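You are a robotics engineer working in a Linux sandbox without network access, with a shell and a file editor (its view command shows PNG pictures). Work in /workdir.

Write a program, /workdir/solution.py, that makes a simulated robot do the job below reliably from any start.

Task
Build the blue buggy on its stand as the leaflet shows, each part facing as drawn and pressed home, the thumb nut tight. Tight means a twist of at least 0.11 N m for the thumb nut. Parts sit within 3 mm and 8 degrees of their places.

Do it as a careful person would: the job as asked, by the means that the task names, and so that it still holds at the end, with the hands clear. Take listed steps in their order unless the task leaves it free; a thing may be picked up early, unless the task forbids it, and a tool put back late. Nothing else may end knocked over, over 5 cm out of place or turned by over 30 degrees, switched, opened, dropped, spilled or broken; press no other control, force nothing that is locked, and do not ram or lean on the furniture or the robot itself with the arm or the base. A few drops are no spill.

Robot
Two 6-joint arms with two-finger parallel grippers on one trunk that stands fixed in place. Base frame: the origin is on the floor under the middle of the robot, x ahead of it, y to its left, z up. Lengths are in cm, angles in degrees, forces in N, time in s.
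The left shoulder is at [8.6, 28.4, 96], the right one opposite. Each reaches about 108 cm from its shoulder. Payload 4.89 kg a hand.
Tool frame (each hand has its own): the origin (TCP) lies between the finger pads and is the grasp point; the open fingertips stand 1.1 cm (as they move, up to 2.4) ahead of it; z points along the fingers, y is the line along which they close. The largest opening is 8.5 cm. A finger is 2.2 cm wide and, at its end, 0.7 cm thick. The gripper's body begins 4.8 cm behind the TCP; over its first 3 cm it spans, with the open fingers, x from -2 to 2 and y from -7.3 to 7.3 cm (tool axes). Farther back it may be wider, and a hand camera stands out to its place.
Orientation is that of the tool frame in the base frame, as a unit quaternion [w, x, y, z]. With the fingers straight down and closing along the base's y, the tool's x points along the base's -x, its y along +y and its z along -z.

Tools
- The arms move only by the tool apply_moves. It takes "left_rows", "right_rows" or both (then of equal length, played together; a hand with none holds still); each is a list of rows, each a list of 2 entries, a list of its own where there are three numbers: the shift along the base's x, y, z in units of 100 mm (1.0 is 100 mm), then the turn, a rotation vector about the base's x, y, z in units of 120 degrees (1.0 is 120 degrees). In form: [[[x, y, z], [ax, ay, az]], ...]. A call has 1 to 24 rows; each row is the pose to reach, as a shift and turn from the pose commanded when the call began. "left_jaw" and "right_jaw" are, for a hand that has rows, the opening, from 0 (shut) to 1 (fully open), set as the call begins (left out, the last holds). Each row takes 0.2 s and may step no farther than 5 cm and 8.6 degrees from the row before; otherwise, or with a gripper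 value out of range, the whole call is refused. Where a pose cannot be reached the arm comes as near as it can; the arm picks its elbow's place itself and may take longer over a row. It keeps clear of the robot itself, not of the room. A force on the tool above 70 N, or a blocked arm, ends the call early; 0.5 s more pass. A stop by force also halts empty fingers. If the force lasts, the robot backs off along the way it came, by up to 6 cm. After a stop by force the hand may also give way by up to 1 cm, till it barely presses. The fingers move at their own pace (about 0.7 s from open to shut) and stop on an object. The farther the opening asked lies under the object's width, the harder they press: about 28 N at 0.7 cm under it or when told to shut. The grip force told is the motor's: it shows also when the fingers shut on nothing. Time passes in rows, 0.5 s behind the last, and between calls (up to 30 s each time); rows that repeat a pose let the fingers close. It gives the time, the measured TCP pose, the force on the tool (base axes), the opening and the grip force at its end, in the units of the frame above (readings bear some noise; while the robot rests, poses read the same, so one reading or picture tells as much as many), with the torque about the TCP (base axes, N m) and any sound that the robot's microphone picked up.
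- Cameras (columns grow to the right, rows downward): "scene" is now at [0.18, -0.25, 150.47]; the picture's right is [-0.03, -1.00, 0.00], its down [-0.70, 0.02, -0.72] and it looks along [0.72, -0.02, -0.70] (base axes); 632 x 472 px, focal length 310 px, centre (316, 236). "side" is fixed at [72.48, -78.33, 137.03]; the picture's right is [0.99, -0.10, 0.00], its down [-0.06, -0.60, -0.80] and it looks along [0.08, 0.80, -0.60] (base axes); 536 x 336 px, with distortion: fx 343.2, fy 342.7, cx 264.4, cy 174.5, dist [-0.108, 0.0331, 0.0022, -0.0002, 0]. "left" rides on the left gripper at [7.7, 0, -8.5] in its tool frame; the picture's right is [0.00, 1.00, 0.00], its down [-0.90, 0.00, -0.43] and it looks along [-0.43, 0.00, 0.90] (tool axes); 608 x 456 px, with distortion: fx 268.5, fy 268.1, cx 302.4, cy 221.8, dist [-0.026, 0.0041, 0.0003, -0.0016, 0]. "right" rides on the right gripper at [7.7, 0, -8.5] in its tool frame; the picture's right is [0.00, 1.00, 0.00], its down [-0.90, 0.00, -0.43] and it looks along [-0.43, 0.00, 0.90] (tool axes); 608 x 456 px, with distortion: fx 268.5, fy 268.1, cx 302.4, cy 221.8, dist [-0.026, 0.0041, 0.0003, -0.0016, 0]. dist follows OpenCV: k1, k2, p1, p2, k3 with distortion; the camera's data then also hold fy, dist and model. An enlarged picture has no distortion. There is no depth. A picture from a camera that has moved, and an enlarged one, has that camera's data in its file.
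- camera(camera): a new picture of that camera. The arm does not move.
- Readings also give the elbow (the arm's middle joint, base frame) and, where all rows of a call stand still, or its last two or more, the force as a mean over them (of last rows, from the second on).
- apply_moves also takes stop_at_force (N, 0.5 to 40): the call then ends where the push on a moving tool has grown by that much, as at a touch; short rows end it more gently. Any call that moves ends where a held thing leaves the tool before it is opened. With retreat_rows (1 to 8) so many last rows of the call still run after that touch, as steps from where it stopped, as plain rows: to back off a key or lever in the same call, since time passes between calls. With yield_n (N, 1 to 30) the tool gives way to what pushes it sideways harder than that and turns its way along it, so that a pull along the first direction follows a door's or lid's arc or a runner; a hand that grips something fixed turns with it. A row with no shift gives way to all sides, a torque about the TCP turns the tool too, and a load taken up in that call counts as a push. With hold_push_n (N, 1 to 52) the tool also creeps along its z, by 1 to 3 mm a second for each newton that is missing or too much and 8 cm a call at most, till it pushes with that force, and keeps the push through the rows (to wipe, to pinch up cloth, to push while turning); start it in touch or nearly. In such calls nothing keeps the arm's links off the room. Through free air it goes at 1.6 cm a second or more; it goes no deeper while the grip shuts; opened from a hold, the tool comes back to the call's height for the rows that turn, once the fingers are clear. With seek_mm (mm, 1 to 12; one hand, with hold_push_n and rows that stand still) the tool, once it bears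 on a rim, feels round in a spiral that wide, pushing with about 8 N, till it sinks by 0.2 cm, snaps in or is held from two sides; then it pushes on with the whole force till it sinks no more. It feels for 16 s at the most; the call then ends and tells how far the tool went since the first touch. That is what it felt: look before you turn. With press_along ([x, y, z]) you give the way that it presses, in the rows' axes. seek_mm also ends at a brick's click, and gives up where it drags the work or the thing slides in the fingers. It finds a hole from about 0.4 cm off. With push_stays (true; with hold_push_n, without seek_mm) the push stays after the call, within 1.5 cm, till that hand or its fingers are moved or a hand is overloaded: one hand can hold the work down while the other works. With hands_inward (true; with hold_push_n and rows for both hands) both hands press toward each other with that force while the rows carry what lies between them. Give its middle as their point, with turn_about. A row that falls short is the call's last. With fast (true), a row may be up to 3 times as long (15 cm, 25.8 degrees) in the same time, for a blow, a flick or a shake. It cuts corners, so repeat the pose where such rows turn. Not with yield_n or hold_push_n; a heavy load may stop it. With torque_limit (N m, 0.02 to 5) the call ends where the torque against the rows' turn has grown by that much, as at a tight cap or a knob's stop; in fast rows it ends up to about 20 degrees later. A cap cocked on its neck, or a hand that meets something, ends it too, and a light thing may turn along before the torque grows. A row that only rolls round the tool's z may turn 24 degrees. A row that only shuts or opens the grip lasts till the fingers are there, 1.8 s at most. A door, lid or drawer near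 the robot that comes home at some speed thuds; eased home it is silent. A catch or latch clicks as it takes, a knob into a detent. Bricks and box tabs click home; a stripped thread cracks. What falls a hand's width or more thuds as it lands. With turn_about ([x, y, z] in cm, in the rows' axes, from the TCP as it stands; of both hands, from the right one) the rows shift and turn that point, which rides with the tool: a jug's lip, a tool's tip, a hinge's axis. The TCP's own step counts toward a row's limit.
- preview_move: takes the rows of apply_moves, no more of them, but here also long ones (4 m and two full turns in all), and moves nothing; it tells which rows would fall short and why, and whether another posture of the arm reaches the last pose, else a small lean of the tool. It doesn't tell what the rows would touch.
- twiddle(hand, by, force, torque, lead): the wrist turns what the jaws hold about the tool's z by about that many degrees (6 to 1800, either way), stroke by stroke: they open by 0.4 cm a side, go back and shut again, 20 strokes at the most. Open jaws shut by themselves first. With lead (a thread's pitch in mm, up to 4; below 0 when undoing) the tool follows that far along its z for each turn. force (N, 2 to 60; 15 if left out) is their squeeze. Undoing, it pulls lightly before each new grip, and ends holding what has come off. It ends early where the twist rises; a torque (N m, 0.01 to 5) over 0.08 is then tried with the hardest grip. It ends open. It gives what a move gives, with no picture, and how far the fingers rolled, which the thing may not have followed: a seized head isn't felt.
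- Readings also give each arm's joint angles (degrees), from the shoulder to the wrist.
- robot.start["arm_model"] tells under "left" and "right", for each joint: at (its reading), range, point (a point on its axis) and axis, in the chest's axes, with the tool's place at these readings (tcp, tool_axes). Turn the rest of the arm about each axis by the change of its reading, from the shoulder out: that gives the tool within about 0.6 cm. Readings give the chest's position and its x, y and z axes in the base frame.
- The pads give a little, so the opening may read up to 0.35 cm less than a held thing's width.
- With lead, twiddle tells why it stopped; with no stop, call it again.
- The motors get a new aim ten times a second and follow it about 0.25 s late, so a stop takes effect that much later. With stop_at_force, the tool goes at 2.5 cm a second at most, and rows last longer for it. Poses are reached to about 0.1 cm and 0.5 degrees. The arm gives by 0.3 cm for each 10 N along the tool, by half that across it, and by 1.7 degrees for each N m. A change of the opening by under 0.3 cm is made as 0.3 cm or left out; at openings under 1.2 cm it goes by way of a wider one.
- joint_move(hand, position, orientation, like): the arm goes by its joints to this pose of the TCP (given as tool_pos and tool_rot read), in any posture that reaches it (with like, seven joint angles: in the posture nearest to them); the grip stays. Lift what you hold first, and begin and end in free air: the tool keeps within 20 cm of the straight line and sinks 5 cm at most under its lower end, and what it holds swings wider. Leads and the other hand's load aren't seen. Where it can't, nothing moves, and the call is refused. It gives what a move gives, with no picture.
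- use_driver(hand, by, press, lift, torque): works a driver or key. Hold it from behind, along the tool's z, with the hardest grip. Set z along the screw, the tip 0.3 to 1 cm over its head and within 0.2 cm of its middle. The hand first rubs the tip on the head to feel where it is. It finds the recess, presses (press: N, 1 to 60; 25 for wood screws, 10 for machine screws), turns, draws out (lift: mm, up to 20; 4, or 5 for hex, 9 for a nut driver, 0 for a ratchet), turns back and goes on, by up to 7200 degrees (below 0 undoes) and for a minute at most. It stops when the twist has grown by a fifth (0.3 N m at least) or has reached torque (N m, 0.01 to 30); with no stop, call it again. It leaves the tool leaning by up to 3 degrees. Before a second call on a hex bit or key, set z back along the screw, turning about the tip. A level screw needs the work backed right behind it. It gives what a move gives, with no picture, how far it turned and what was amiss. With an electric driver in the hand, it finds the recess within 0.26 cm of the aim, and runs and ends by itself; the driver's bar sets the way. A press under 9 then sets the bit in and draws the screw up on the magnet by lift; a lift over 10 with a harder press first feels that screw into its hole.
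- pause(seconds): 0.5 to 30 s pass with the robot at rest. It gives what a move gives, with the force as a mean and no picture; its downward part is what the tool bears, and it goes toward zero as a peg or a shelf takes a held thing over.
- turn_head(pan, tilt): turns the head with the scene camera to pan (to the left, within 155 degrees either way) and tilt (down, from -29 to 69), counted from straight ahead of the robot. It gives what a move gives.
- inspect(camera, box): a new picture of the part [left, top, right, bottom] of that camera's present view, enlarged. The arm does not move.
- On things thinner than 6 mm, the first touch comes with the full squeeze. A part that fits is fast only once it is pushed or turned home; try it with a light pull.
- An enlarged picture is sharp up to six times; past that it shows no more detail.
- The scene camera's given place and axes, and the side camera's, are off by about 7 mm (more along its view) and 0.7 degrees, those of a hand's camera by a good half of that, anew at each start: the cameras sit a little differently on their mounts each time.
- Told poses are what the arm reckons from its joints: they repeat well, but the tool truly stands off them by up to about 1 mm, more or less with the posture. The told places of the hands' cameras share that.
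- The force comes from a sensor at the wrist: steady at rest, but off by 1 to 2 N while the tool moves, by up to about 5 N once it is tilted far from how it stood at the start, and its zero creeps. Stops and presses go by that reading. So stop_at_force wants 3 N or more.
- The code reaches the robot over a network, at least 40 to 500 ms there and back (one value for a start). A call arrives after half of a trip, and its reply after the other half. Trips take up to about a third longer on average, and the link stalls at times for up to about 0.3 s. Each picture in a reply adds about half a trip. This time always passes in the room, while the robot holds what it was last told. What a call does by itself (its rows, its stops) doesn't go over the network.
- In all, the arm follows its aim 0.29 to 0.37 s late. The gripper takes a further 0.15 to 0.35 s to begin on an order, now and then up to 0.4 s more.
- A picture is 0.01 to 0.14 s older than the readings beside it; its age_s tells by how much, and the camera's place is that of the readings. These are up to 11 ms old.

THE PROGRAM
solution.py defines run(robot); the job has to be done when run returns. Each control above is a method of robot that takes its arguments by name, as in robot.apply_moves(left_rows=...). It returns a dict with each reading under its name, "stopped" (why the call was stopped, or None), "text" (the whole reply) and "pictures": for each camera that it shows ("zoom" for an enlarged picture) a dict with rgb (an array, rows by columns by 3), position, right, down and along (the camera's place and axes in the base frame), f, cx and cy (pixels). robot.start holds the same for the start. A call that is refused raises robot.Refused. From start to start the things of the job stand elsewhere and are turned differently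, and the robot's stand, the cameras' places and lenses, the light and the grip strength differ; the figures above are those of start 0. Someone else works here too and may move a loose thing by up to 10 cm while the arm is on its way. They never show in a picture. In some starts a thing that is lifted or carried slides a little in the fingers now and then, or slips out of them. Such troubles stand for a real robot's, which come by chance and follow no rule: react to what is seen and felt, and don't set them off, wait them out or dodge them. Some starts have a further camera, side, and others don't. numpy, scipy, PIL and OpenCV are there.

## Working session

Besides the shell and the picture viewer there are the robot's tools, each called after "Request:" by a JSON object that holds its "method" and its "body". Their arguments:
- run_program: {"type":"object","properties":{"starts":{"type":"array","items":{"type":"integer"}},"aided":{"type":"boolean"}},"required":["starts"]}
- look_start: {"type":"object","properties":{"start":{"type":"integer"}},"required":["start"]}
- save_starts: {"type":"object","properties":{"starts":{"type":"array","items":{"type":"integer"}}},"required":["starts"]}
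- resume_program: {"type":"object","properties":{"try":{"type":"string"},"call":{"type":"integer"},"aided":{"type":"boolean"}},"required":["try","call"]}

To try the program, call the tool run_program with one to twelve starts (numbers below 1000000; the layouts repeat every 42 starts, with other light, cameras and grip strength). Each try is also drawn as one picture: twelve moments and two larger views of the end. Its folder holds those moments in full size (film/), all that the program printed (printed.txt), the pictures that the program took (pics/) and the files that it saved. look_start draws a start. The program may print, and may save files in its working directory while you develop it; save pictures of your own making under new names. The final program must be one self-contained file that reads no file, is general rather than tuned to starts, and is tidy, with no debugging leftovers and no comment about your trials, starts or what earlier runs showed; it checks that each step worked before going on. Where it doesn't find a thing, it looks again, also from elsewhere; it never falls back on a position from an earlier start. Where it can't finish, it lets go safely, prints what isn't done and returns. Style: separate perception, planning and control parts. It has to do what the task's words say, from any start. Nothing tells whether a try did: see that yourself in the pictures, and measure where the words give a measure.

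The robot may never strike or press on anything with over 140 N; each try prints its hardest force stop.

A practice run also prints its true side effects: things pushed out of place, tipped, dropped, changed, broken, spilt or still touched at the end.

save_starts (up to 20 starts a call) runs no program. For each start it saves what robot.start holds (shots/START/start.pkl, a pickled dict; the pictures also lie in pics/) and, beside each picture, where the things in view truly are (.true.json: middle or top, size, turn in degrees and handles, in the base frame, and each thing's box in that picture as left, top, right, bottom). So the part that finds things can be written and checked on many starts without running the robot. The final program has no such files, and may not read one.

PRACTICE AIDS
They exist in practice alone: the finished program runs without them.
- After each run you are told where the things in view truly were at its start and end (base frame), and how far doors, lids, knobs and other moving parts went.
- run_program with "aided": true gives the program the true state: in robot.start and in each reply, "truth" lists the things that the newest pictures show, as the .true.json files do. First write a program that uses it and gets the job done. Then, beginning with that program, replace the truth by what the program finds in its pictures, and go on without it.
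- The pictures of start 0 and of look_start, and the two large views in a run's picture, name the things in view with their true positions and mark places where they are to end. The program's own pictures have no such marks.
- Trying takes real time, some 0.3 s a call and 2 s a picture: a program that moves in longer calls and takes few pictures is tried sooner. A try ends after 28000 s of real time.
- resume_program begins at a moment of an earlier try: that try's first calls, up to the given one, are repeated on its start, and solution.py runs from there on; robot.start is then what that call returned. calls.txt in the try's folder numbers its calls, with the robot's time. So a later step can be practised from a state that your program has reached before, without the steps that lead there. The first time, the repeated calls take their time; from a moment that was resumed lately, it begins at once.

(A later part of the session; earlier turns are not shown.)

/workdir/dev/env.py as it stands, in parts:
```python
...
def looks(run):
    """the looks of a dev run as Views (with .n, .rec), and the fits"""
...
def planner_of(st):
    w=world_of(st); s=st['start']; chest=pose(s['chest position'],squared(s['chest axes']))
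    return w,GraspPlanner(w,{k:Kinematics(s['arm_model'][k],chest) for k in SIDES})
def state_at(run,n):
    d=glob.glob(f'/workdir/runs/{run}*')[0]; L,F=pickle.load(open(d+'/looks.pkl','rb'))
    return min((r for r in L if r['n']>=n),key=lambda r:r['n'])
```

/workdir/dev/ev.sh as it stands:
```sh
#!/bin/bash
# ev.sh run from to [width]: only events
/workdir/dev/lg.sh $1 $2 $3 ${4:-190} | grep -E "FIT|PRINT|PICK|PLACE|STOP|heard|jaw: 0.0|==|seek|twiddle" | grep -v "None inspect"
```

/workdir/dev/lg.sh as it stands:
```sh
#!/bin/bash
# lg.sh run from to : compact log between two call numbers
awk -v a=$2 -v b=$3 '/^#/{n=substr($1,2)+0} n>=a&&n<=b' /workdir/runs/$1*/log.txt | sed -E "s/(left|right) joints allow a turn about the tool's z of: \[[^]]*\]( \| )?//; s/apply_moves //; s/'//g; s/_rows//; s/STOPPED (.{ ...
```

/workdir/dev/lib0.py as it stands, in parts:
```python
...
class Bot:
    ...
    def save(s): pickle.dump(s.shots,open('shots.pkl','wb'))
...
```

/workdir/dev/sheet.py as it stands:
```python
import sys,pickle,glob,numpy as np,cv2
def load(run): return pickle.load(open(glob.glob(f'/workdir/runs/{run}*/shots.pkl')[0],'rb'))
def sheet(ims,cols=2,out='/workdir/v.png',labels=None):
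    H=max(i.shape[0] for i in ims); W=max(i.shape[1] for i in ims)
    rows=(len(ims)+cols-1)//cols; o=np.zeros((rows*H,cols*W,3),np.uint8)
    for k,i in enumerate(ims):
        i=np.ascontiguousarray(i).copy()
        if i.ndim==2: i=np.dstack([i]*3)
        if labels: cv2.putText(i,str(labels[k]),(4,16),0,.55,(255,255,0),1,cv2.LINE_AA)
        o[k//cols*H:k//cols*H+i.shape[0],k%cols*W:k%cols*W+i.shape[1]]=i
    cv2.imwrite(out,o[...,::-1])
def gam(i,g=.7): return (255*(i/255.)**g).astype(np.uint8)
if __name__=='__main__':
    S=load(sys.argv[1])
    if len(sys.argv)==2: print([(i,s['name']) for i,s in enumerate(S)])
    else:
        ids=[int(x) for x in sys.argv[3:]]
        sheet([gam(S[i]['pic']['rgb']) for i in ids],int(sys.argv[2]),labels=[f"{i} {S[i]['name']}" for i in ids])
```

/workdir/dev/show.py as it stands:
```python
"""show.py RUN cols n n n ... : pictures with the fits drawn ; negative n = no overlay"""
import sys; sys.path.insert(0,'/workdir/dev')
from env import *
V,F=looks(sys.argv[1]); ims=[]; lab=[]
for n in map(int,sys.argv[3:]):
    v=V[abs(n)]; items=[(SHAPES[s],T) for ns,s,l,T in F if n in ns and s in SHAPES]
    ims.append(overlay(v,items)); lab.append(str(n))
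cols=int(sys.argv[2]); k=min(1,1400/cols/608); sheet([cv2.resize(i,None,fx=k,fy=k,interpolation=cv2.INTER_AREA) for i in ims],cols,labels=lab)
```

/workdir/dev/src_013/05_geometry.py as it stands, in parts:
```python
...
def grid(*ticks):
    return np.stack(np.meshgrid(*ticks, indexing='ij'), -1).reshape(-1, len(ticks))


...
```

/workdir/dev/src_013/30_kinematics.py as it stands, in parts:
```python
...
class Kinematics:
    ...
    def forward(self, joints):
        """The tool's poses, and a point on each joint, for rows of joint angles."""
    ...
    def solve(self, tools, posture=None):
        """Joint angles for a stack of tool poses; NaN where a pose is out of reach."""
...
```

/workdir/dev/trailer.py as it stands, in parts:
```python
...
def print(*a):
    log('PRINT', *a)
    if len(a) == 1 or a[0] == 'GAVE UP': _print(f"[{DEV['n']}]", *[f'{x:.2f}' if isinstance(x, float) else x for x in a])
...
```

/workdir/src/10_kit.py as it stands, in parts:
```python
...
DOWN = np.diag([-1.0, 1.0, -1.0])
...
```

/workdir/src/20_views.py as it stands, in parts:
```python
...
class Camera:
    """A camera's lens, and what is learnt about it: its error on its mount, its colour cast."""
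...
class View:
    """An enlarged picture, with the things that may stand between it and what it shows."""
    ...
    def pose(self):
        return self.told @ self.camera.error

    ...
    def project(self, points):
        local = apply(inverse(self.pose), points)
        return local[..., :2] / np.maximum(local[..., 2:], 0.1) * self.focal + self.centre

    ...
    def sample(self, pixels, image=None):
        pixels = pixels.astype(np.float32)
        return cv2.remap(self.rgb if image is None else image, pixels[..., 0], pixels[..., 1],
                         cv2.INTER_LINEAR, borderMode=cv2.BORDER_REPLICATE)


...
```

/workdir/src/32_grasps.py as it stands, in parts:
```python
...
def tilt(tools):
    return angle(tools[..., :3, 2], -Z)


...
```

```bash
cd /workdir; dev/lg.sh 017_start7 910 920 260; dev/lg.sh 017_start8 910 920 260;  dev/lg.sh 017_start8 960 983 230; head -c 600 runs/017_start7/calls.txt; sed -n 919,921p runs/017_start7/calls.txt | cut -c1-1500
```

```text
#910 None inspect {camera: left, box: [250, 187, 357, 267]}  
   FIT pick lamp [910] e0.70 p0.07 n270 [64.69  3.99 74.82] up [ 1.    0.01 -0.  ] [-0.04 -0.02 -0.06  0.52  0.52 -0.23]
#911 1937.8 {left: 2} -> [63.95, 2.84, 79.18] F[0.3, 1.4, 0.7] gap 4.4  
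#912 1940.1 {left: 7, stop_at_force: 5} -> [63.95, 2.71, 76.68] F[0.5, 1.4, 0.8] gap 4.4  
#913 1942.2 {left: 1, left_jaw: 0.0} -> [63.95, 2.71, 76.69] F[0.4, 1.4, 0.7] gap 2.83  
#914 1944.1 {left: 5} -> [63.93, 2.72, 80.2] F[0.8, 1.6, -0.2] gap 2.83  
#915 None inspect {camera: left, box: [243, 233, 368, 327]}  
   FIT find_in_hand lamp [915] e0.81 p0.14 n219 [64.67  4.03 78.31] up [1.   0.01 0.  ] [-0.    0.03 -0.01 -0.23  0.34 -0.12]
   PLACE slot=False [71.28 33.24 74.79] up [ 0. -1.  0.] tilt 67
#916 1947.0 {left: 1} -> [63.87, 2.74, 82.68] F[0.4, 1.2, -0.2] gap 2.83  
#917 1951.6 {left: 14} -> [72.49, 33.48, 82.8] F[3.7, -0.8, -0.9] gap 2.83  
#918 1952.7 {left: 1} -> [72.81, 34.09, 82.92] F[3.9, -0.8, -1.0] gap 2.83  the left forearm leant on something, up to 31 N | hardest press of base, trunk or arm so far: 31 N
#919 1954.0 {left: 4} -> [72.79, 34.11, 82.12] F[4.2, -0.3, -0.5] gap 2.83 STOP stops so far: 1
PRINT right lamp: the left arm fell short (stopped in row 3 (left hand): the arm was blocked (forearm on something outside); the commanded pose is now the measured one)
#920 1955.1 {left: 1, left_jaw: 0.0} -> [72.84, 34.11, 82.12] F[4.2, -0.4, -0.2] gap 2.83  the left forearm leant on something, up to 27 N | hardest press of base, trunk or arm so far: 50 N | stops so far: 1
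#910 1950.5 {right: 15, right_jaw: 1.0} -> [51.97, -48.0, 106.01] F[1.2, 0.1, 0.4] gap 8.52  
#911 1954.1 {left: 13, left_jaw: 0.41} -> [63.39, 7.32, 80.1] F[-0.5, 0.9, 1.3] gap 3.48  
#912 None inspect {camera: left, box: [248, 185, 361, 269]}  
   FIT pick lamp [912] e0.76 p0.36 n350 [64.77  8.07 74.85] up [-1.  0. -0.] [ 0.1  -0.01  0.08 -0.15  0.16 -0.03]
#913 1955.7 {left: 2} -> [63.54, 7.31, 79.12] F[-0.7, 1.2, 1.1] gap 3.48  
#914 1958.0 {left: 7, stop_at_force: 5} -> [63.52, 7.33, 76.69] F[-0.2, 1.0, 1.0] gap 3.48  
#915 1959.5 {left: 1, left_jaw: 0.0} -> [63.51, 7.34, 76.69] F[-0.2, 0.9, 1.1] gap 2.83  
#916 1961.4 {left: 5} -> [63.5, 7.34, 80.23] F[-0.3, 0.6, 0.3] gap 2.83  
#917 None inspect {camera: left, box: [238, 233, 372, 334]}  
   FIT find_in_hand lamp [917] e0.79 p0.24 n299 [64.8   8.01 78.35] up [-1. -0. -0.] [ 0.04 -0.04 -0.02 -0.23  0.3  -0.05]
   PLACE slot=False [68.16 36.62 74.76] up [ 0. -1.  0.] tilt 67
#918 1966.5 {left: 13} -> [68.83, 37.4, 78.32] F[3.9, -6.4, -3.3] gap 2.83  
#919 1967.7 {left: 1} -> [68.83, 37.8, 78.27] F[4.7, -7.0, -3.9] gap 2.83 STOP stops so far: 1
PRINT right lamp: the left arm fell short (stopped in row 1 (left hand): the arm was blocked (forearm on something outside); the commanded pose is now the measured one)
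#920 1968.7 {left: 1, left_jaw: 0.0} -> [68.84, 37.8, 78.27] F[4.3, -6.9, -3.9] gap 2.83  the left forearm leant on something, up to 5 N | stops so far: 1
#960 2046.5 {left: 9} -> [76.85, 36.48, 80.18] F[3.4, -5.3, -3.6] gap 3.28  the left forearm leant on something, up to 13 N | stops so far: 1
#961 None inspect {camera: left, box: [255, 255, 359, 333]}  
   FIT pick lamp [961] e0.78 p0.61 n213 [75.52 34.74 74.66] up [-0.05 -0.98  0.2 ] [ 0.02 -0.06  0.   -0.08 -0.29 -0.78]
#962 2048.1 {left: 2} -> [76.75, 36.61, 78.91] F[3.2, -5.5, -3.5] gap 3.28  the left forearm leant on something, up to 21 N | stops so far: 1
#963 2050.1 {left: 6, stop_at_force: 5} -> [76.66, 36.63, 76.56] F[3.8, -5.8, -3.4] gap 3.28  the left forearm leant on something, up to 6 N | stops so far: 1
#964 2051.8 {left: 1, left_jaw: 0.0} -> [76.66, 36.63, 76.57] F[3.7, -5.8, -2.9] gap 1.72  stops so far: 1
#965 2053.6 {left: 5} -> [76.86, 36.59, 80.1] F[3.7, -5.3, -3.8] gap 1.72  stops so far: 1
#966 None inspect {camera: left, box: [241, 223, 370, 319]}  
   FIT find_in_hand lamp [966] e0.79 p0.37 n163 [75.72 34.64 78.17] up [-0.04 -0.98  0.2 ] [ 0.03 -0.04  0.03 -0.03 -0.48  1.59]
   PLACE slot=True [69.69 -3.75 80.9 ] up [0. 0. 1.] tilt 22
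#967 2055.8 {left: 2} -> [76.77, 36.59, 82.31] F[3.9, -6.1, -3.7] gap 1.72 STOP stops so far: 2
PRINT right lamp: the left arm fell short (stopped in row 2 (left hand): the arm was blocked; the commanded pose is now the measured one)
#968 2056.9 {left: 1, left_jaw: 0.0} -> [76.78, 36.6, 82.31] F[3.5, -5.5, -3.7] gap 1.72  stops so far: 2
#969 2058.1 {left: 1} -> [76.91, 36.55, 80.08] F[3.3, -6.2, -3.3] gap 1.72  the left forearm leant on something, up to 10 N | stops so far: 2
#970 2062.5 {left: 18, stop_at_force: 3} -> [76.71, 36.59, 76.52] F[2.9, -5.3, -2.9] gap 1.72  stops so far: 2
#971 2063.8 {left: 1, left_jaw: 0.3} -> [76.71, 36.59, 76.52] F[3.0, -5.6, -3.4] gap 2.52  stops so far: 2
#972 2065.8 {left: 5} -> [76.86, 36.52, 80.03] F[3.3, -5.6, -4.0] gap 2.52  stops so far: 2
== locate right lamp
#973 2068.7 {left: 9, left_jaw: 1.0} -> [74.47, 33.94, 87.03] F[0.1, -1.4, -0.1] gap 8.52  stops so far: 2
#974 None inspect {camera: left, box: [251, 181, 360, 262]}  
#975 2072.3 {left: 12, left_jaw: 1.0} -> [75.33, 37.6, 86.5] F[0.3, -1.1, -0.7] gap 8.52  stops so far: 2
#976 2074.2 {left: 5} -> [75.64, 38.94, 86.28] F[0.4, -1.5, -0.4] gap 8.52  stops so far: 2
#977 None inspect {camera: left, box: [249, 181, 359, 263]}  
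   FIT find_near lamp [974, 977] e0.60 p0.72 n558 [75.6 34.7 74.6] up [-0.01 -0.98  0.2 ] [-0.02  0.07 -0.03 -0.89 -1.76  0.89]
   PICK right lamp left cost 6.9 hold 1.4 w 1.73 open 3.2 tilt 56 at [ 0.04 -1.45  1.93]
#978 2079.2 {left: 12, left_jaw: 0.38} -> [76.16, 37.69, 82.9] F[1.7, -4.3, -2.5] gap 3.24  stops so far: 2
#979 2082.4 {left: 11} -> [76.66, 36.22, 80.31] F[3.6, -5.5, -3.5] gap 3.24  the left forearm leant on something, up to 40 N | hardest press of base, trunk or arm so far: 39 N | stops so far: 2
#980 None inspect {camera: left, box: [257, 259, 361, 338]}  
   FIT pick lamp [980] e0.82 p0.70 n214 [75.61 34.63 74.62] up [-0.01 -0.98  0.2 ] [ 0.01 -0.07  0.02 -0.05  0.01 -0.27]
#981 2084.0 {left: 2} -> [76.67, 36.16, 79.4] F[3.3, -5.5, -3.9] gap 3.24  the left forearm leant on something, up to 60 N | hardest press of base, trunk or arm so far: 56 N | stops so far: 2
#982 2086.2 {left: 7, stop_at_force: 5} -> [76.7, 35.05, 78.56] F[2.8, -5.4, -3.5] gap 3.24 STOP stops so far: 3
PRINT right lamp: the fingers met something on their way down
== locate right lamp
#983 2087.5 {left: 1} -> [76.68, 35.01, 80.02] F[3.7, -5.5, -3.9] gap 3.24  hardest press of base, trunk or arm so far: 64 N | stops so far: 3
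1 2.6 s apply_moves
2 4.7 s apply_moves
3 6.0 s turn_head
4 6.2 s camera
5 6.6 s inspect
6 7.1 s inspect
7 10.9 s apply_moves
8 12.2 s apply_moves
9 12.5 s inspect
10 15.8 s apply_moves
11 16.0 s inspect
12 18.7 s apply_moves
13 18.9 s inspect
14 21.8 s apply_moves
15 22.0 s inspect
16 27.1 s apply_moves
17 30.8 s apply_moves
18 32.1 s apply_moves
19 32.3 s inspect
20 35.6 s apply_moves
21 35.8 s inspect
22 38.5 s apply_moves
23 38.8 s inspect
24 41.7 s apply_moves
25 41.9 s inspect
26 47.5 s apply_moves
27 47.7 s inspect
28 48.0 s inspect
29 51.2 s apply_moves
30 51.5 s inspect
31 54.9 s appl919 1954.0 s apply_moves
920 1955.1 s apply_moves
921 1956.4 s apply_moves
```

View /workdir/start0/pics/000_side.png

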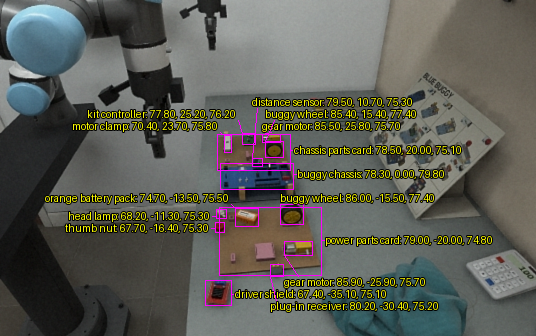

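View /workdir/start0/pics/000_scene.png

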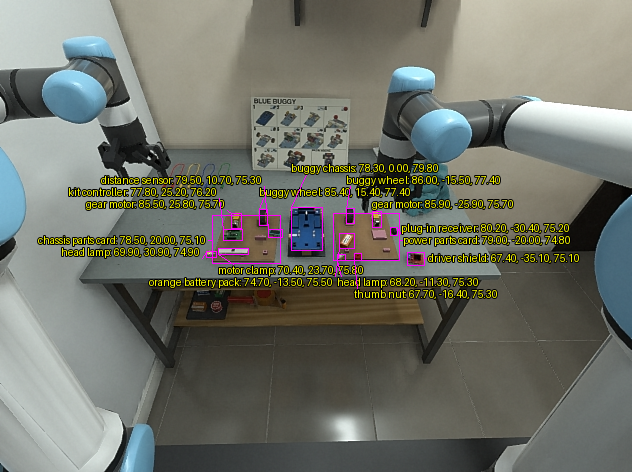

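```bash
cd /workdir/dev; cat > w1.py <<'E'
from env import *
for run,ns in (('017_start7',[922,925]),('017_start8',[961,966,980])):
    L,F=pickle.load(open(glob.glob(f'/workdir/runs/{run}*')[0]+'/looks.pkl','rb'))
    for n in ns:
        r=state_at(run,n); w,P=planner_of(r['state']); a=P.arms[r['side']]
        j=a.solve(r['tool'][None]); T,pts=a.forward(j)
        print(run,r['n'],r['side'],r['tool'][:3,3],tilt(r['tool']),j.round()); print(pts[0].round(1).tolist())
    # farthest left of any look without contact
    ys=[]
    for r in L:
        if r['side']=='left':
            a=planner_of(r['state'])[1].arms['left']; pts=a.forward(a.solve(r['tool'][None]))[1][0]; ys.append((pts[:,1].max().round(1),r['n'],pts[:,1].argmax()))
    print(sorted(ys)[-8:])
    print(a.forward(a.solve(pose((52,48,106),DOWN)[None]))[1][0])
    print(a.points,a.axes)
E
python3 w1.py; cat ../shots/7/pics/*scene*.true.json | head -c 1500; ls ../shots/7/pics
```

```text
017_start7 930 left [62.52  0.37 86.54] 10.078311237271043 [[ 29.  37.  83. 120. 100.  89.]]
[[6.0, 42.0, 96.0], [-0.7, 29.9, 96.0], [28.1, 29.0, 129.9], [57.8, 12.6, 110.4], [51.7, 1.5, 110.4], [61.3, -1.8, 100.5]]
017_start7 930 left [62.52  0.37 86.54] 10.078311237271043 [[ 29.  37.  83. 120. 100.  89.]]
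[[6.0, 42.0, 96.0], [-0.7, 29.9, 96.0], [28.1, 29.0, 129.9], [57.8, 12.6, 110.4], [51.7, 1.5, 110.4], [61.3, -1.8, 100.5]]
[(np.float64(42.0), 1110, np.int64(0)), (np.float64(44.5), 841, np.int64(3)), (np.float64(44.5), 846, np.int64(3)), (np.float64(45.1), 1036, np.int64(3)), (np.float64(51.9), 1039, np.int64(3)), (np.float64(52.7), 1046, np.int64(3)), (np.float64(52.9), 1041, np.int64(3)), (np.float64(62.9), 1030, np.int64(3))]
[[  6.02  42.    95.99]
 [ 11.68  29.41  95.99]
 [  2.7   39.73 138.31]
 [ 37.66  55.48 130.21]
 [ 42.88  43.9  130.21]
 [ 52.    48.   120.21]]
[[  6.02  42.    95.99]
 [  6.28  28.2   95.99]
 [ 13.33  41.43 137.86]
 [ 51.77  42.19 130.25]
 [ 52.01  29.49 130.25]
 [ 62.    29.68 120.24]] [[ 0.    0.   -1.  ]
 [-0.02  1.    0.  ]
 [-0.02  1.    0.  ]
 [ 0.02 -1.    0.  ]
 [ 1.    0.02 -0.  ]
 [ 0.    0.    1.  ]]
017_start8 961 left [76.83 36.43 80.16] 56.38580998936045 [[-18.  62.  50.  64.  56.  31.]]
[[6.0, 42.0, 96.0], [10.2, 28.9, 96.0], [42.1, 52.8, 115.8], [76.6, 64.0, 101.0], [80.5, 51.9, 101.0], [82.7, 46.7, 88.0]]
017_start8 966 left [76.81 36.59 80.07] 56.14177041502281 [[-18.  63.  49.  64.  56.  30.]]
[[6.0, 42.0, 96.0], [10.2, 28.8, 96.0], [42.1, 52.8, 115.6], [76.8, 64.0, 101.0], [80.7, 51.9, 101.0], [82.8, 46.8, 88.0]]
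017_start8 980 left [76.68 36.18 80.27] 55.66561893596582 [[-18.  60.  55.  69.  54.  30.]]
[[6.0, 42.0, 96.0], [10.3, 28.9, 96.0], [41.1, 52.8, 117.4], [75.0, 64.0, 101.1], [79.0, 51.9, 101.1], [81.9, 46.7, 88.3]]
[(np.float64(53.3), 977, np.int64(3)), (np.float64(53.3), 988, np.int64(3)), (np.float64(54.9), 944, np.int64(3)), (np.float64(62.4), 990, np.int64(3)), (np.float64(62.5), 995, np.int64(3)), (np.float64(64.0), 961, np.int64(3)), (np.float64(64.0), 966, np.int64(3)), (np.float64(64.0), 980, np.int64(3))]
[[  6.01  41.99  96.01]
 [ 11.68  29.41  96.01]
 [  2.7   39.73 138.33]
 [ 37.67  55.47 130.2 ]
 [ 42.89  43.9  130.2 ]
 [ 52.    48.   120.2 ]]
[[  6.01  41.99  96.01]
 [  7.06  28.23  96.01]
 [  7.06  41.37 138.5 ]
 [ 45.32  44.28 130.5 ]
 [ 46.29  31.62 130.5 ]
 [ 56.25  32.39 120.49]] [[ 0.    0.   -1.  ]
 [-0.08  1.    0.  ]
 [-0.08  1.    0.  ]
 [ 0.08 -1.    0.  ]
 [ 1.    0.08 -0.  ]
 [ 0.   -0.    1.  ]]
{"time_s": 0.0, "things": [{"name": "gear motor", "centre": [83.9, 25.3, 75.7], "size": [2.2, 6.4, 3.2], "yaw": 177.0, "tilt": 90, "foot_top_z": [74.6, 76.8], "box": [235, 218, 243, 231]}, {"name": "gear motor", "centre": [85.9, -25.9, 75.7], "size": [2.2, 6.4, 3.2], "yaw": 3.0, "tilt": 90, "foot_top_z": [74.6, 76.8], "box": [342, 207, 349, 219]}, {"name": "motor clamp", "centre": [68.9, 22.4, 75.8], "size": [9.4, 2.0, 0.8], "yaw": -88.0, "tilt": 0, "foot_top_z": [75.4, 76.2], "box": [229, 245, 253, 252]}, {"name": "buggy wheel", "centre": [84.3, 14.9, 77.4], "size": [5.6, 5.6, 2.2], "yaw": 6.0, "tilt": 90, "foot_top_z": [74.6, 80.2], "box": [257, 213, 264, 226]}, {"name": "head lamp", "centre": [70.9, 11.1, 75.3], "size": [1.6, 1.7, 2.8], "yaw": 43.0, "tilt": 79, "foot_top_z": [74.2, 76.3]}, {"name": "buggy wheel", "centre": [86.0, -15.5, 77.4], "size":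 [5.6, 5.6, 2.2], "yaw": 4.0, "tilt": 90, "foot_top_z": [74.6, 80.2], "box": [323, 206, 329, 218]}, {"name": "head lamp", "centre": [66.4, -17.4, 74.7], "size": [1.6, 1.7, 2.8], "yaw": -152.0, "tilt": 68, "foot_top_z": [73.4, 76.1]}, {"name": "thumb nut", "centre": [74.4, -8.1, 75.1], "size": [2.4, 2.4, 1.5], "yaw": -3.0, "tilt": 90, "foot_top_z": [73.7, 76.6]}, {"name": "orange battery pack", "centre": [78.5, -15.2, 76.0], "size": [5.6, 1.9, 2.8], "yaw": -90.0, "tilt": 0, "foot_top_z": [74.6, 77.4], "box": [321, 220, 334, 228]}, {"name": "kit controller", "centre": [76.2, 24.2, 76.2], "size": [5.8, 4.2, 1.0], "yaw": -88.0, "t000_left.json
000_left.png
000_left.true.json
000_right.json
000_right.png
000_right.true.json
000_scene.json
000_scene.png
000_scene.true.json
000_side.json
000_side.png
000_side.true.json
```

```bash
cd /workdir/dev; cat > w2.py <<'E'
from env import *
ims=[];lab=[]
rows=[]
for n in range(28):
    j=json.load(open(f'/workdir/shots/{n}/pics/000_scene.true.json')); c=[t for t in j['things'] if 'chassis' in t['name'] and 'card' not in t['name']][0]
    rows.append((n,c['centre'][0],c['centre'][1],c['yaw']))
print(rows)
seen=set()
for n,x,y,yaw in rows:
    if (round(x),round(y)) in seen: continue
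    seen.add((round(x),round(y)))
    s=pickle.load(open(f'/workdir/shots/{n}/start.pkl','rb')); p=s['pictures']['scene']; v=View(p,Camera(p)); im=gam(p['rgb'].copy()).copy()
    for dy,col in ((70,(255,0,0)),(75,(0,255,0))):
        for px in v.project(np.c_[np.arange(20,130,8),np.full(14,y+dy),np.zeros(14)]): cv2.circle(im,tuple(int(k) for k in px),1,col,-1)
    for px in v.project(np.c_[np.arange(60,130,8),np.full(9,y+60),np.full(9,74)]): cv2.circle(im,tuple(int(k) for k in px),1,(255,255,0),-1)
    ims.append(im[100:,:330]); lab.append(f'{n} {x} {y}')
sheet(ims[:8],4,labels=lab[:8])
E
python3 w2.py
```

```text
Traceback (most recent call last):
  File "/workdir/dev/w2.py", line 5, in <module>
    j=json.load(open(f'/workdir/shots/{n}/pics/000_scene.true.json')); c=[t for t in j['things'] if 'chassis' in t['name'] and 'card' not in t['name']][0]
                                                                         ~~~~~~~~~~~~~~~~~~~~~~~~~~~~~~~~~~~~~~~~~~~~~~~~~~~~~~~~~~~~~~~~~~~~~~~~~~~~~~^^^
IndexError: list index out of range
```

View /workdir/v.png

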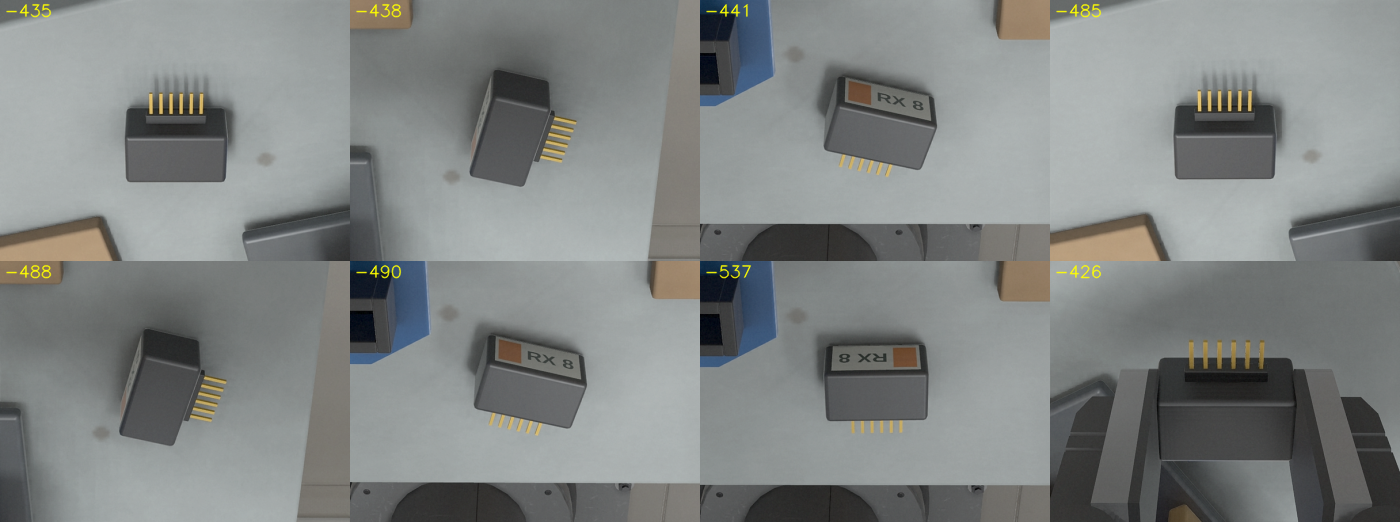

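```bash
cd /workdir/dev; python3 - <<'E'
s=open('w2.py').read()
s=s.replace("""j=json.load(open(f'/workdir/shots/{n}/pics/000_scene.true.json')); c=[t for t in j['things'] if 'chassis' in t['name'] and 'card' not in t['name']][0]""","""c=[t for f in glob.glob(f'/workdir/shots/{n}/pics/*.true.json') for t in json.load(open(f))['things'] if t['name']=='buggy chassis']
    if not c: continue
    c=c[0]""")
open('w2.py','w').write(s)
E
python3 w2.py
```

```text
[(0, 78.3, 0.0, -90.0), (1, 78.3, 0.0, -90.0), (3, 78.3, -5.0, -90.0), (4, 78.3, -5.0, -90.0), (5, 83.3, 0.0, -90.0), (6, 78.3, 5.0, -90.0), (7, 78.3, 0.0, -90.0), (8, 78.3, 0.0, -90.0), (9, 78.3, 10.0, -90.0), (11, 83.3, 5.0, -90.0), (12, 78.3, 0.0, -90.0), (13, 83.3, 5.0, -90.0), (14, 78.3, 0.0, -90.0), (15, 78.3, -5.0, -90.0), (16, 78.3, -5.0, -90.0), (17, 78.3, 10.0, -90.0), (18, 78.3, 0.0, -90.0), (19, 78.3, 0.0, -90.0), (20, 78.3, -5.0, -90.0), (21, 78.3, 0.0, -90.0), (23, 78.3, 0.0, -90.0), (24, 78.3, 0.0, -90.0), (26, 83.3, 5.0, -90.0), (27, 78.3, 0.0, -90.0)]
```

View /workdir/v.png

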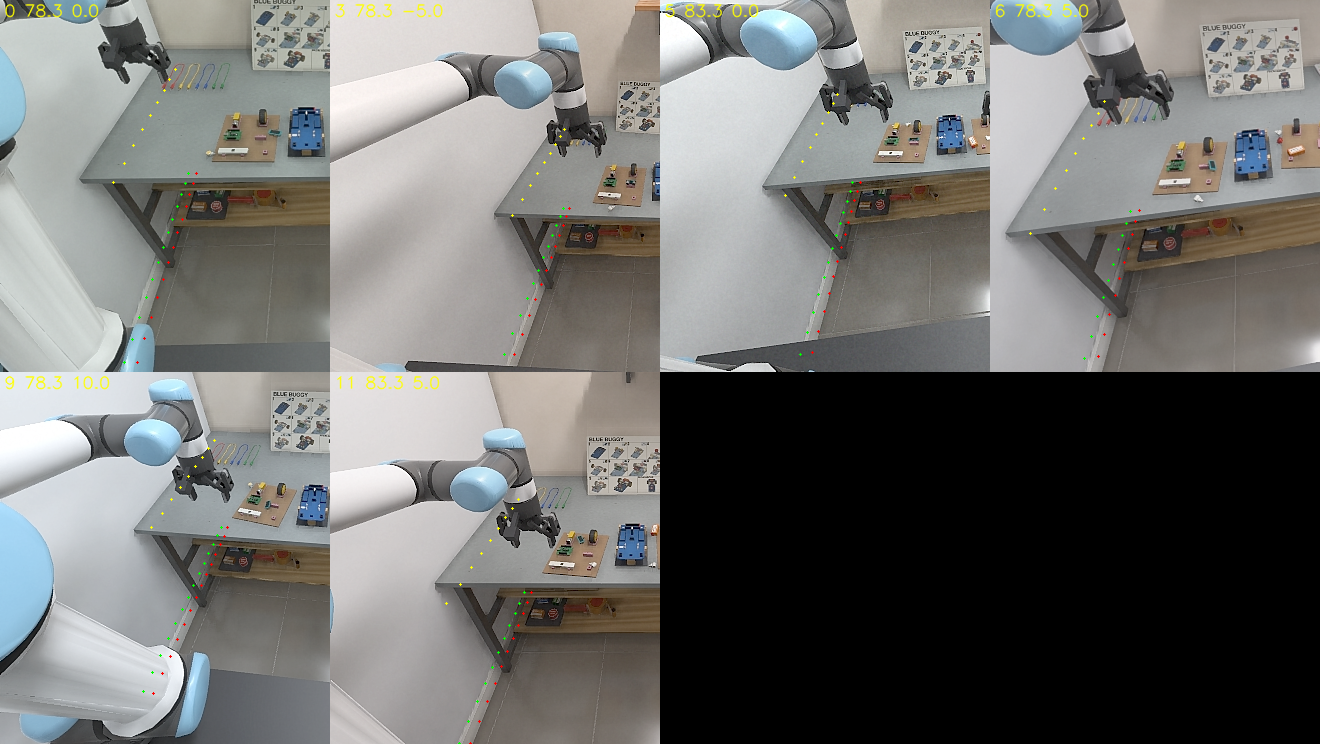

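```bash
cd /workdir/dev; cat > w3.py <<'E'
from env import *
import collections
D=collections.defaultdict(list)
for n in range(28):
    T={}
    for f in glob.glob(f'/workdir/shots/{n}/pics/*.true.json'):
        for t in json.load(open(f))['things']: T[t['name'],tuple(t.get('centre') or t.get('top') or [])]=t
    c=[t for t in T.values() if t['name']=='buggy chassis']
    if not c: continue
    c=np.array(c[0]['centre'])*[1,1,0]
    for t in T.values():
        if 'centre' in t: D[t['name']].append((np.array(t['centre'])-c,t.get('size')))
for k,v in D.items():
    P=np.array([a for a,b in v]); print(k,len(v),P.min(0),P.max(0),v[0][1])
ims=[]
for n in (0,3,6,9,11,13):
    s=pickle.load(open(f'/workdir/shots/{n}/start.pkl','rb')); p=s['pictures']['scene']; v=View(p,Camera(p)); 
    j=[t for f in glob.glob(f'/workdir/shots/{n}/pics/*.true.json') for t in json.load(open(f))['things'] if t['name']=='buggy chassis'][0]['centre']
    xs=np.arange(55,-25,-.25)+j[0]; ys=np.arange(75,-75,-.25)+j[1]
    im=gam(v.sample(v.project(grid(xs,ys,[74.])).reshape(len(xs),len(ys),2)).astype(np.uint8)).copy()
    for x in range(-20,55,10):
        for y in range(-70,75,10): cv2.circle(im,(int((75-y)*4),int((55-x)*4)),1,(255,0,0) if x or y else (0,255,0),-1)
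    ims.append(im)
sheet(ims,2,labels=list('012345'))
E
python3 w3.py
```

```text
gear motor 48 [  4.7 -27.2  75.7] [10.6 26.9 75.7] [2.2, 6.4, 3.2]
motor clamp 24 [-10.3  21.5  75.8] [-5.5 26.  75.8] [9.4, 2.0, 0.8]
buggy wheel 48 [  4.1 -16.9  77.4] [11.9 16.5 77.4] [5.6, 5.6, 2.2]
head lamp 48 [-14.7 -21.1  74.7] [14.7 32.6 75.4] [1.6, 1.7, 2.8]
thumb nut 24 [-12.3 -21.2  74.7] [12.9 -8.1 75.3] [2.4, 2.4, 1.5]
orange battery pack 24 [-11.8 -21.2  75.4] [10.6 -9.1 76. ] [5.6, 1.9, 2.8]
kit controller 24 [-3.  23.5 76.2] [ 2.  26.5 76.2] [5.8, 4.2, 1.0]
driver shield 24 [-12.2 -35.1  75.1] [ 17.8 -22.5  75.4] [5.2, 4.2, 2.1]
distance sensor 24 [-3.   9.7 74.8] [ 6.7 21.  76.6] [4.5, 1.5, 3.0]
plug-in receiver 24 [-12.4 -36.   74.7] [ 15.8 -22.1  75.3] [2.6, 1.4, 2.4]
power parts card 21 [ -1.2 -21.1  74.8] [  2.1 -20.   74.8] [20.0, 23.0, 1.7]
buggy chassis 24 [ 0.   0.  79.8] [ 0.   0.  79.8] [10.0, 20.0, 5.7]
chassis parts card 18 [-2.4 18.4 75.1] [ 2.  21.3 75.1] [20.0, 23.0, 2.2]
build stand 5 [ 0.7  0.  76.5] [ 0.7  0.  76.5] [12.4, 20.4, 5.1]
```

View /workdir/v.png

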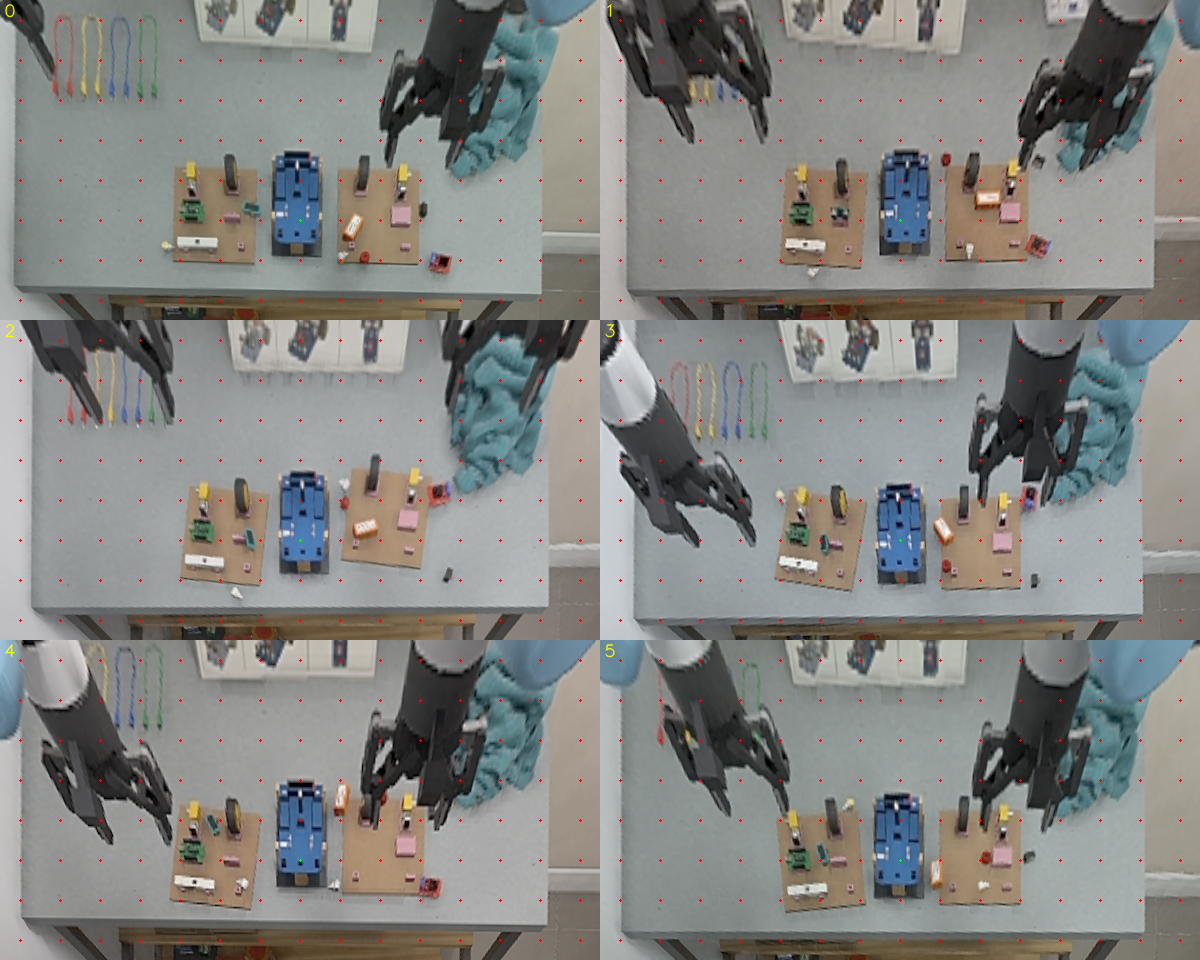

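```bash
cd /workdir; dev/ev.sh 017_start5 690 760 200; echo; dev/ev.sh 017_start7 1070 1100 200; echo; dev/ev.sh 017_start8 1000 1200 200 | head -70
```

```text
#690 1390.8 {right: 1, right_jaw: 0.0} -> [68.38, -2.48, 76.77] F[-2.2, -4.1, -0.4] gap 1.41  
   FIT find_in_hand receiver [692] e0.78 p0.31 n156 [69.82 -0.05 78.83] up [-0.   -1.   -0.02] [-0.    0.   -0.01  0.17  0.03  0.  ]
   PLACE slot=True [84.02  0.16 80.89] up [-0.  0.  1.] tilt 38
   FIT find_in_hand receiver [697] e0.76 p0.33 n156 [84.09  0.08 82.13] up [ 0.   -0.01  1.  ] [ 0.   -0.01 -0.   -0.23  0.02 -0.04]
   FIT find_in_hand receiver [698] e0.75 p0.33 n172 [84.09  0.25 82.24] up [0.   0.13 0.99] [-0.    0.1   0.09  8.2   0.13 -0.04]
PRINT receiver: it has shifted in the fingers
#699 1405.3 {right: 1, right_jaw: 0.0} -> [84.03, -1.29, 84.94] F[0.0, -2.8, -0.5] gap 1.41  
== locate receiver
   FIT find_near receiver [709, 712] e0.77 p0.59 n680 [69.89  0.01 75.43] up [-0.   -1.    0.01] [ 0.1   0.1   0.16  5.35 -3.33 -0.17]
   PICK receiver right cost 12.3 hold 2.2 w 1.38 open 2.9 tilt 52 at [ 0.   -1.44  2.36]
   FIT pick receiver [716] e0.69 p0.35 n224 [69.9   0.01 75.46] up [-0.   -1.    0.01] [ 0.01 -0.    0.03 -0.01 -0.11  0.08]
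#719 1444.6 {right: 1, right_jaw: 0.0} -> [68.46, -2.4, 76.96] F[-2.9, -4.3, -0.2] gap 1.41  
   FIT find_in_hand receiver [721] e0.78 p0.32 n160 [69.87 -0.07 78.82] up [-0.01 -1.    0.02] [ 0.    0.   -0.16 -0.55 -0.1   0.01]
   PLACE slot=True [84.02  0.16 80.89] up [-0.  0.  1.] tilt 37
   FIT find_in_hand receiver [726] e0.77 p0.36 n160 [84.11  0.11 82.2 ] up [ 0. -0.  1.] [ 0.01 -0.01 -0.   -0.42  0.03  0.06]
   FIT find_in_hand receiver [727] e0.76 p0.33 n160 [84.11  0.1  82.22] up [ 0.   -0.02  1.  ] [-0.   -0.01  0.01 -0.65  0.02  0.05]
   FIT _line_up chassis [727] e0.48 p0.62 n167 [83.63  0.02 80.57] up [ 0. -0.  1.] [ 0.11 -0.14 -0.04 -0.01 -0.01 -0.03]
#729 1461.3 {right: 8, stop_at_force: 4} -> [84.09, -1.56, 83.78] F[-0.7, -2.8, 0.8] gap 1.41 STOPPED stopped in row 7 (right hand): force
PRINT receiver left 0.57
#730 1463.3 {right: 7, stop_at_force: 8} -> [84.09, -1.54, 83.75] F[-0.5, -3.0, 2.0] gap 1.41 STOPPED stopped in row 6 (right hand): force
PRINT receiver left after push 0.54
#731 1475.1 {right: 2, hold_push_n: 8, press_along: [-0.0, 0.0, -1.0], seek_mm: 2} -> [84.14, -1.54, 83.45] F[-1.7, -2.4, 0.9] gap 1.41 STOPPED stopped in row 2 (right hand): it sank and bears again, 
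PRINT receiver left after seek 0.24
#732 1479.0 {stop_at_force: 12, right: 24} -> [84.14, -1.58, 83.18] F[-0.8, -2.7, 1.0] gap 1.41 STOPPED stopped in row 16 (right hand): force
PRINT receiver force 12 True left -0.03
   FIT track_chassis chassis [736, 739] e0.65 p0.52 n623 [83.6   0.12 80.61] up [ 0.01 -0.    1.  ] [ 0.09 -0.04  0.01 -0.14 -0.33 -0.12]
   FIT _check receiver [736, 739] e0.72 p0.45 n564 [84.12  0.1  80.52] up [-0.01  0.03  1.  ] [ 0.02  0.04  0.1   1.12  0.08 -0.88]
   FIT _check receiver [736, 739] e0.72 p0.45 n564 [84.14  0.1  80.5 ] up [0.02 0.02 1.  ] [ 0.03 -0.04  0.02  1.57 -0.56 -0.69]
   MISFIT receiver [0.04 0.03 1.98] [ 0.02 -0.04  0.04  1.69  0.94 -0.44]
===== install distance sensor from call 739 real 1995
   PICK distance sensor None
PRINT distance sensor: the fingers cant get at it
== locate distance sensor
   FIT find_near sensor [743, 746] e0.75 p0.82 n763 [82.5  15.62 75.67] up [ 0.98 -0.01 -0.18] [-0.02 -0.03  0.05  1.65 -0.23 -0.01]
   PICK distance sensor None
PRINT distance sensor: the fingers cant get at it
== locate distance sensor
   FIT find_near sensor [748, 752] e0.80 p0.66 n778 [82.51 15.61 75.63] up [ 0.98 -0.01 -0.18] [ 0.01 -0.01 -0.04 -0.02  0.46 -0.07]
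   PICK distance sensor None
PRINT distance sensor: the fingers cant get at it
== locate distance sensor
   FIT find_near sensor [754, 757] e0.77 p0.66 n768 [82.5  15.62 75.64] up [ 0.98 -0.01 -0.19] [-0.01  0.01  0.01  0.08  0.22 -0.02]
   PICK distance sensor None
PRINT distance sensor: the fingers cant get at it
== locate distance sensor

   FIT track_chassis chassis [1067, 1070] e0.74 p0.62 n308 [78.26  0.01 80.56] up [-0. -0.  1.] [-0.07  0.04  0.03 -0.28  0.08 -0.44]
   FIT _check lamp [1067, 1070] e0.80 p0.54 n477 [69.64 -3.7  80.39] up [ 0.02 -0.05  1.  ] [-0.06 -0.    0.24 -3.21 -0.63  0.69]
   FIT _check lamp [1067, 1070] e0.80 p0.55 n477 [69.63 -3.7  80.39] up [ 0.02 -0.05  1.  ] [-0.05  0.05  0.02 -2.35 -0.96  0.79]
   MISFIT right lamp [0.02 0.05 2.65] [-0.05  0.05  0.02 -2.34 -0.98  0.78]
===== install left lamp from call 1070 real 2845
   PICK left lamp None
PRINT left lamp: the fingers cant get at it
== locate left lamp
   FIT find_near lamp [1072, 1075] e0.81 p0.57 n491 [70.85 11.07 75.29] up [-0.   -0.98  0.2 ] [ 0.02 -0.01 -0.02 -0.24  0.04  0.3 ]
   PICK left lamp None
PRINT left lamp: the fingers cant get at it
== locate left lamp
   FIT find_near lamp [1077, 1080] e0.80 p0.59 n465 [70.83 11.07 75.28] up [-0.01 -0.98  0.2 ] [-0.02  0.   -0.01 -0.08 -0.15 -0.27]
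   PICK left lamp None
PRINT left lamp: the fingers cant get at it
== locate left lamp
   FIT find_near lamp [1082, 1085] e0.80 p0.60 n513 [70.83 11.07 75.28] up [-0.   -0.98  0.2 ] [-0.    0.   -0.    0.05  0.04  0.05]
   PICK left lamp None
PRINT left lamp: the fingers cant get at it
== locate left lamp
   FIT find_near lamp [1087, 1090] e0.81 p0.62 n495 [70.84 11.06 75.27] up [-0.   -0.98  0.2 ] [ 0.01 -0.01 -0.01 -0.17  0.15  0.11]
   PICK left lamp None
PRINT left lamp: the fingers cant get at it
== locate left lamp
   FIT find_near lamp [1092, 1095] e0.73 p0.56 n495 [70.85 11.05 75.28] up [-0.01 -0.98  0.2 ] [ 0.   -0.01  0.01  0.05 -0.22 -0.66]
   PICK left lamp None
PRINT left lamp: the fingers cant get at it
== locate left lamp
   FIT find_near lamp [1097, 1100] e0.73 p0.57 n496 [70.84 11.06 75.28] up [-0.01 -0.98  0.2 ] [-0.01  0.01 -0.   -0.07 -0.05 -0.05]
   PICK left lamp None
PRINT left lamp: the fingers cant get at it
== locate left lamp

   FIT find_in_hand lamp [1000] e0.88 p0.26 n108 [69.69 -3.76 82.22] up [-0.   -0.01  1.  ] [ 0.    0.    0.01 -0.16  0.04  0.08]
   FIT _line_up chassis [1000] e0.75 p0.66 n31 [78.39  0.13 80.48] up [0. 0. 1.] [ 0.1   0.1  -0.02  0.   -0.01 -0.02]
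#1002 2118.9 {left: 10, stop_at_force: 4} -> [69.82, -5.27, 83.26] F[0.0, 1.2, 3.1] gap 1.72 STOP stops so far: 3
PRINT right lamp left 0.71
#1003 2120.9 {left: 8, stop_at_force: 8} -> [69.83, -5.31, 83.12] F[0.4, 0.3, 2.1] gap 1.72 STOP stops so far: 3
PRINT right lamp left after push 0.57
#1004 2124.4 {stop_at_force: 12, left: 24} -> [69.84, -5.31, 82.99] F[0.0, 0.4, 4.7] gap 1.72 STOP stops so far: 3
PRINT right lamp force 12 False left 0.44
#1005 2130.1 {stop_at_force: 22, left: 24} -> [69.82, -5.32, 81.88] F[-4.0, 1.2, 24.2] gap 1.72  heard: snap | hardest press of base, trunk or arm so far: 64 N | stops so far: 3
PRINT right lamp force 22 True left -0.56
   FIT track_chassis chassis [1010, 1013] e0.62 p0.67 n229 [78.53  0.13 80.45] up [-0.  0.  1.] [ 0.24  0.1  -0.05  0.03  0.01 -0.14]
   FIT _check lamp [1010, 1013] e0.53 p0.59 n443 [69.88 -3.64 80.24] up [ 0.04 -0.    1.  ] [ 0.08 -0.02  0.52 -0.66 -2.43  1.71]
   FIT _check lamp [1010, 1013] e0.61 p0.53 n450 [69.86 -3.76 80.43] up [0.01 0.01 1.  ] [-0.1  -0.13  0.2   0.37 -0.73  0.27]
   MISFIT right lamp [0.2  0.16 0.86] [-0.1  -0.13  0.2   0.37 -0.73  0.27]
#1015 2152.6 {right: 14, right_jaw: 0.0} -> [69.94, -3.85, 86.94] F[0.5, -0.4, 0.9] gap 0.0  hardest press of base, trunk or arm so far: 64 N | stops so far: 3
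#1018 2160.8 {stop_at_force: 12, right: 24} -> [69.91, -3.9, 84.15] F[1.1, 0.0, 3.9] gap 0.0 STOP stops so far: 3
PRINT right lamp force 12 False left 0.23
#1019 2165.2 {stop_at_force: 22, right: 24} -> [69.93, -3.93, 84.07] F[-0.9, 0.1, 4.0] gap 0.0 STOP stops so far: 3
PRINT right lamp force 22 False left 0.15
#1020 2169.8 {stop_at_force: 32, right: 24} -> [69.95, -3.93, 84.05] F[-1.3, -0.5, 5.8] gap 0.0 STOP stops so far: 3
PRINT right lamp force 32 False left 0.13
   FIT track_chassis chassis [1024, 1027] e0.68 p0.67 n171 [78.37  0.08 80.46] up [0. 0. 1.] [-0.15 -0.05 -0.04  0.04 -0.1   0.01]
   FIT _check lamp [1024, 1027] e0.75 p0.44 n402 [69.8  -3.7  80.21] up [ 0.01 -0.01  1.  ] [-0.06  0.06 -0.22 -0.86  0.19 -1.08]
   FIT _check lamp [1024, 1027] e0.75 p0.44 n402 [69.8  -3.71 80.21] up [ 0.01 -0.01  1.  ] [-0.   -0.01 -0.01 -0.74 -0.37 -0.83]
   MISFIT right lamp [-0.01  0.02  1.05] [-0.   -0.01 -0.01 -0.5  -0.43 -0.82]
===== install left lamp from call 1027 real 2740
   PICK left lamp left cost 6.7 hold 1.1 w 1.73 open 3.2 tilt 48 at [ 0.04 -0.91  2.18]
   FIT pick lamp [1033] e0.85 p0.66 n219 [69.1  12.39 75.21] up [ 0.   -0.98  0.2 ] [-0.01  0.04  0.02  0.09 -0.11 -0.08]
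#1036 2200.5 {left: 1, left_jaw: 0.0} -> [67.01, 10.98, 76.68] F[-1.6, 2.0, 2.2] gap 1.72  hardest press of base, trunk or arm so far: 64 N | stops so far: 3
   FIT find_in_hand lamp [1038] e0.83 p0.50 n168 [69.07 12.41 78.69] up [ 0.01 -0.98  0.19] [-0.06  0.   -0.    0.17 -0.25  0.14]
   PLACE slot=True [69.96  3.97 80.9 ] up [-0.  0.  1.] tilt 30
   FIT find_in_hand lamp [1044] e0.80 p0.01 n166 [69.98  4.   82.19] up [ 0. -0.  1.] [ 0.   -0.    0.   -0.09 -0.13 -0.09]
   FIT find_in_hand lamp [1045] e0.80 p0.01 n165 [69.99  3.98 82.21] up [0. 0. 1.] [ 0.   -0.01  0.    0.02  0.04 -0.05]
   FIT _line_up chassis [1045] e0.75 p0.44 n25 [78.49  0.14 80.51] up [-0.  0.  1.] [-0.05  0.01  0.01  0.    0.01  0.  ]
#1047 2219.1 {left: 10, stop_at_force: 4} -> [69.91, 3.06, 83.92] F[-1.2, 0.8, 2.7] gap 1.72 STOP stops so far: 3
PRINT left lamp left 0.88
#1048 2221.6 {left: 10, stop_at_force: 8} -> [69.89, 3.05, 83.55] F[-0.4, 1.1, 1.6] gap 1.72 STOP stops so far: 3
PRINT left lamp left after push 0.51
#1049 2224.9 {stop_at_force: 12, left: 24} -> [69.88, 3.01, 83.43] F[0.4, 0.5, 4.2] gap 1.72 STOP stops so far: 3
PRINT left lamp force 12 False left 0.39
#1050 2230.2 {stop_at_force: 22, left: 24} -> [69.88, 2.91, 82.85] F[-0.4, 0.0, 3.4] gap 1.72 STOP stops so far: 3
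PRINT left lamp force 22 True left -0.19
   FIT track_chassis chassis [1054, 1057] e0.69 p0.74 n225 [78.4   0.07 80.54] up [ 0. -0.  1.] [-0.13 -0.06  0.03 -0.07 -0.06  0.13]
   FIT _check lamp [1054, 1057] e0.59 p0.52 n388 [69.84  3.91 80.31] up [0.01 0.01 1.  ] [-0.09  0.05  0.2   0.08  0.04  0.91]
   FIT _check lamp [1054, 1057] e0.59 p0.51 n384 [69.85  3.91 80.31] up [0.01 0.   1.  ] [-0.01  0.01  0.01  0.35 -0.37  1.22]
   MISFIT left lamp [0.01 0.01 0.89] [-0.01  0.01  0.01  0.44 -0.24  0.74]
PRINT Not done: receiver.
```

```bash
cd /workdir; python3 dev/show.py 017_start5 3 743 746 748; cp v.png v1.png; python3 dev/show.py 017_start7 3 1072 1075 1077; python3 -c "
from PIL import Image
a,b=Image.open('v1.png'),Image.open('v.png'); c=Image.new('RGB',(a.width,a.height+b.height)); c.paste(a,(0,0)); c.paste(b,(0,a.height)); c.save('v.png')"
```

```text
(no output)
```

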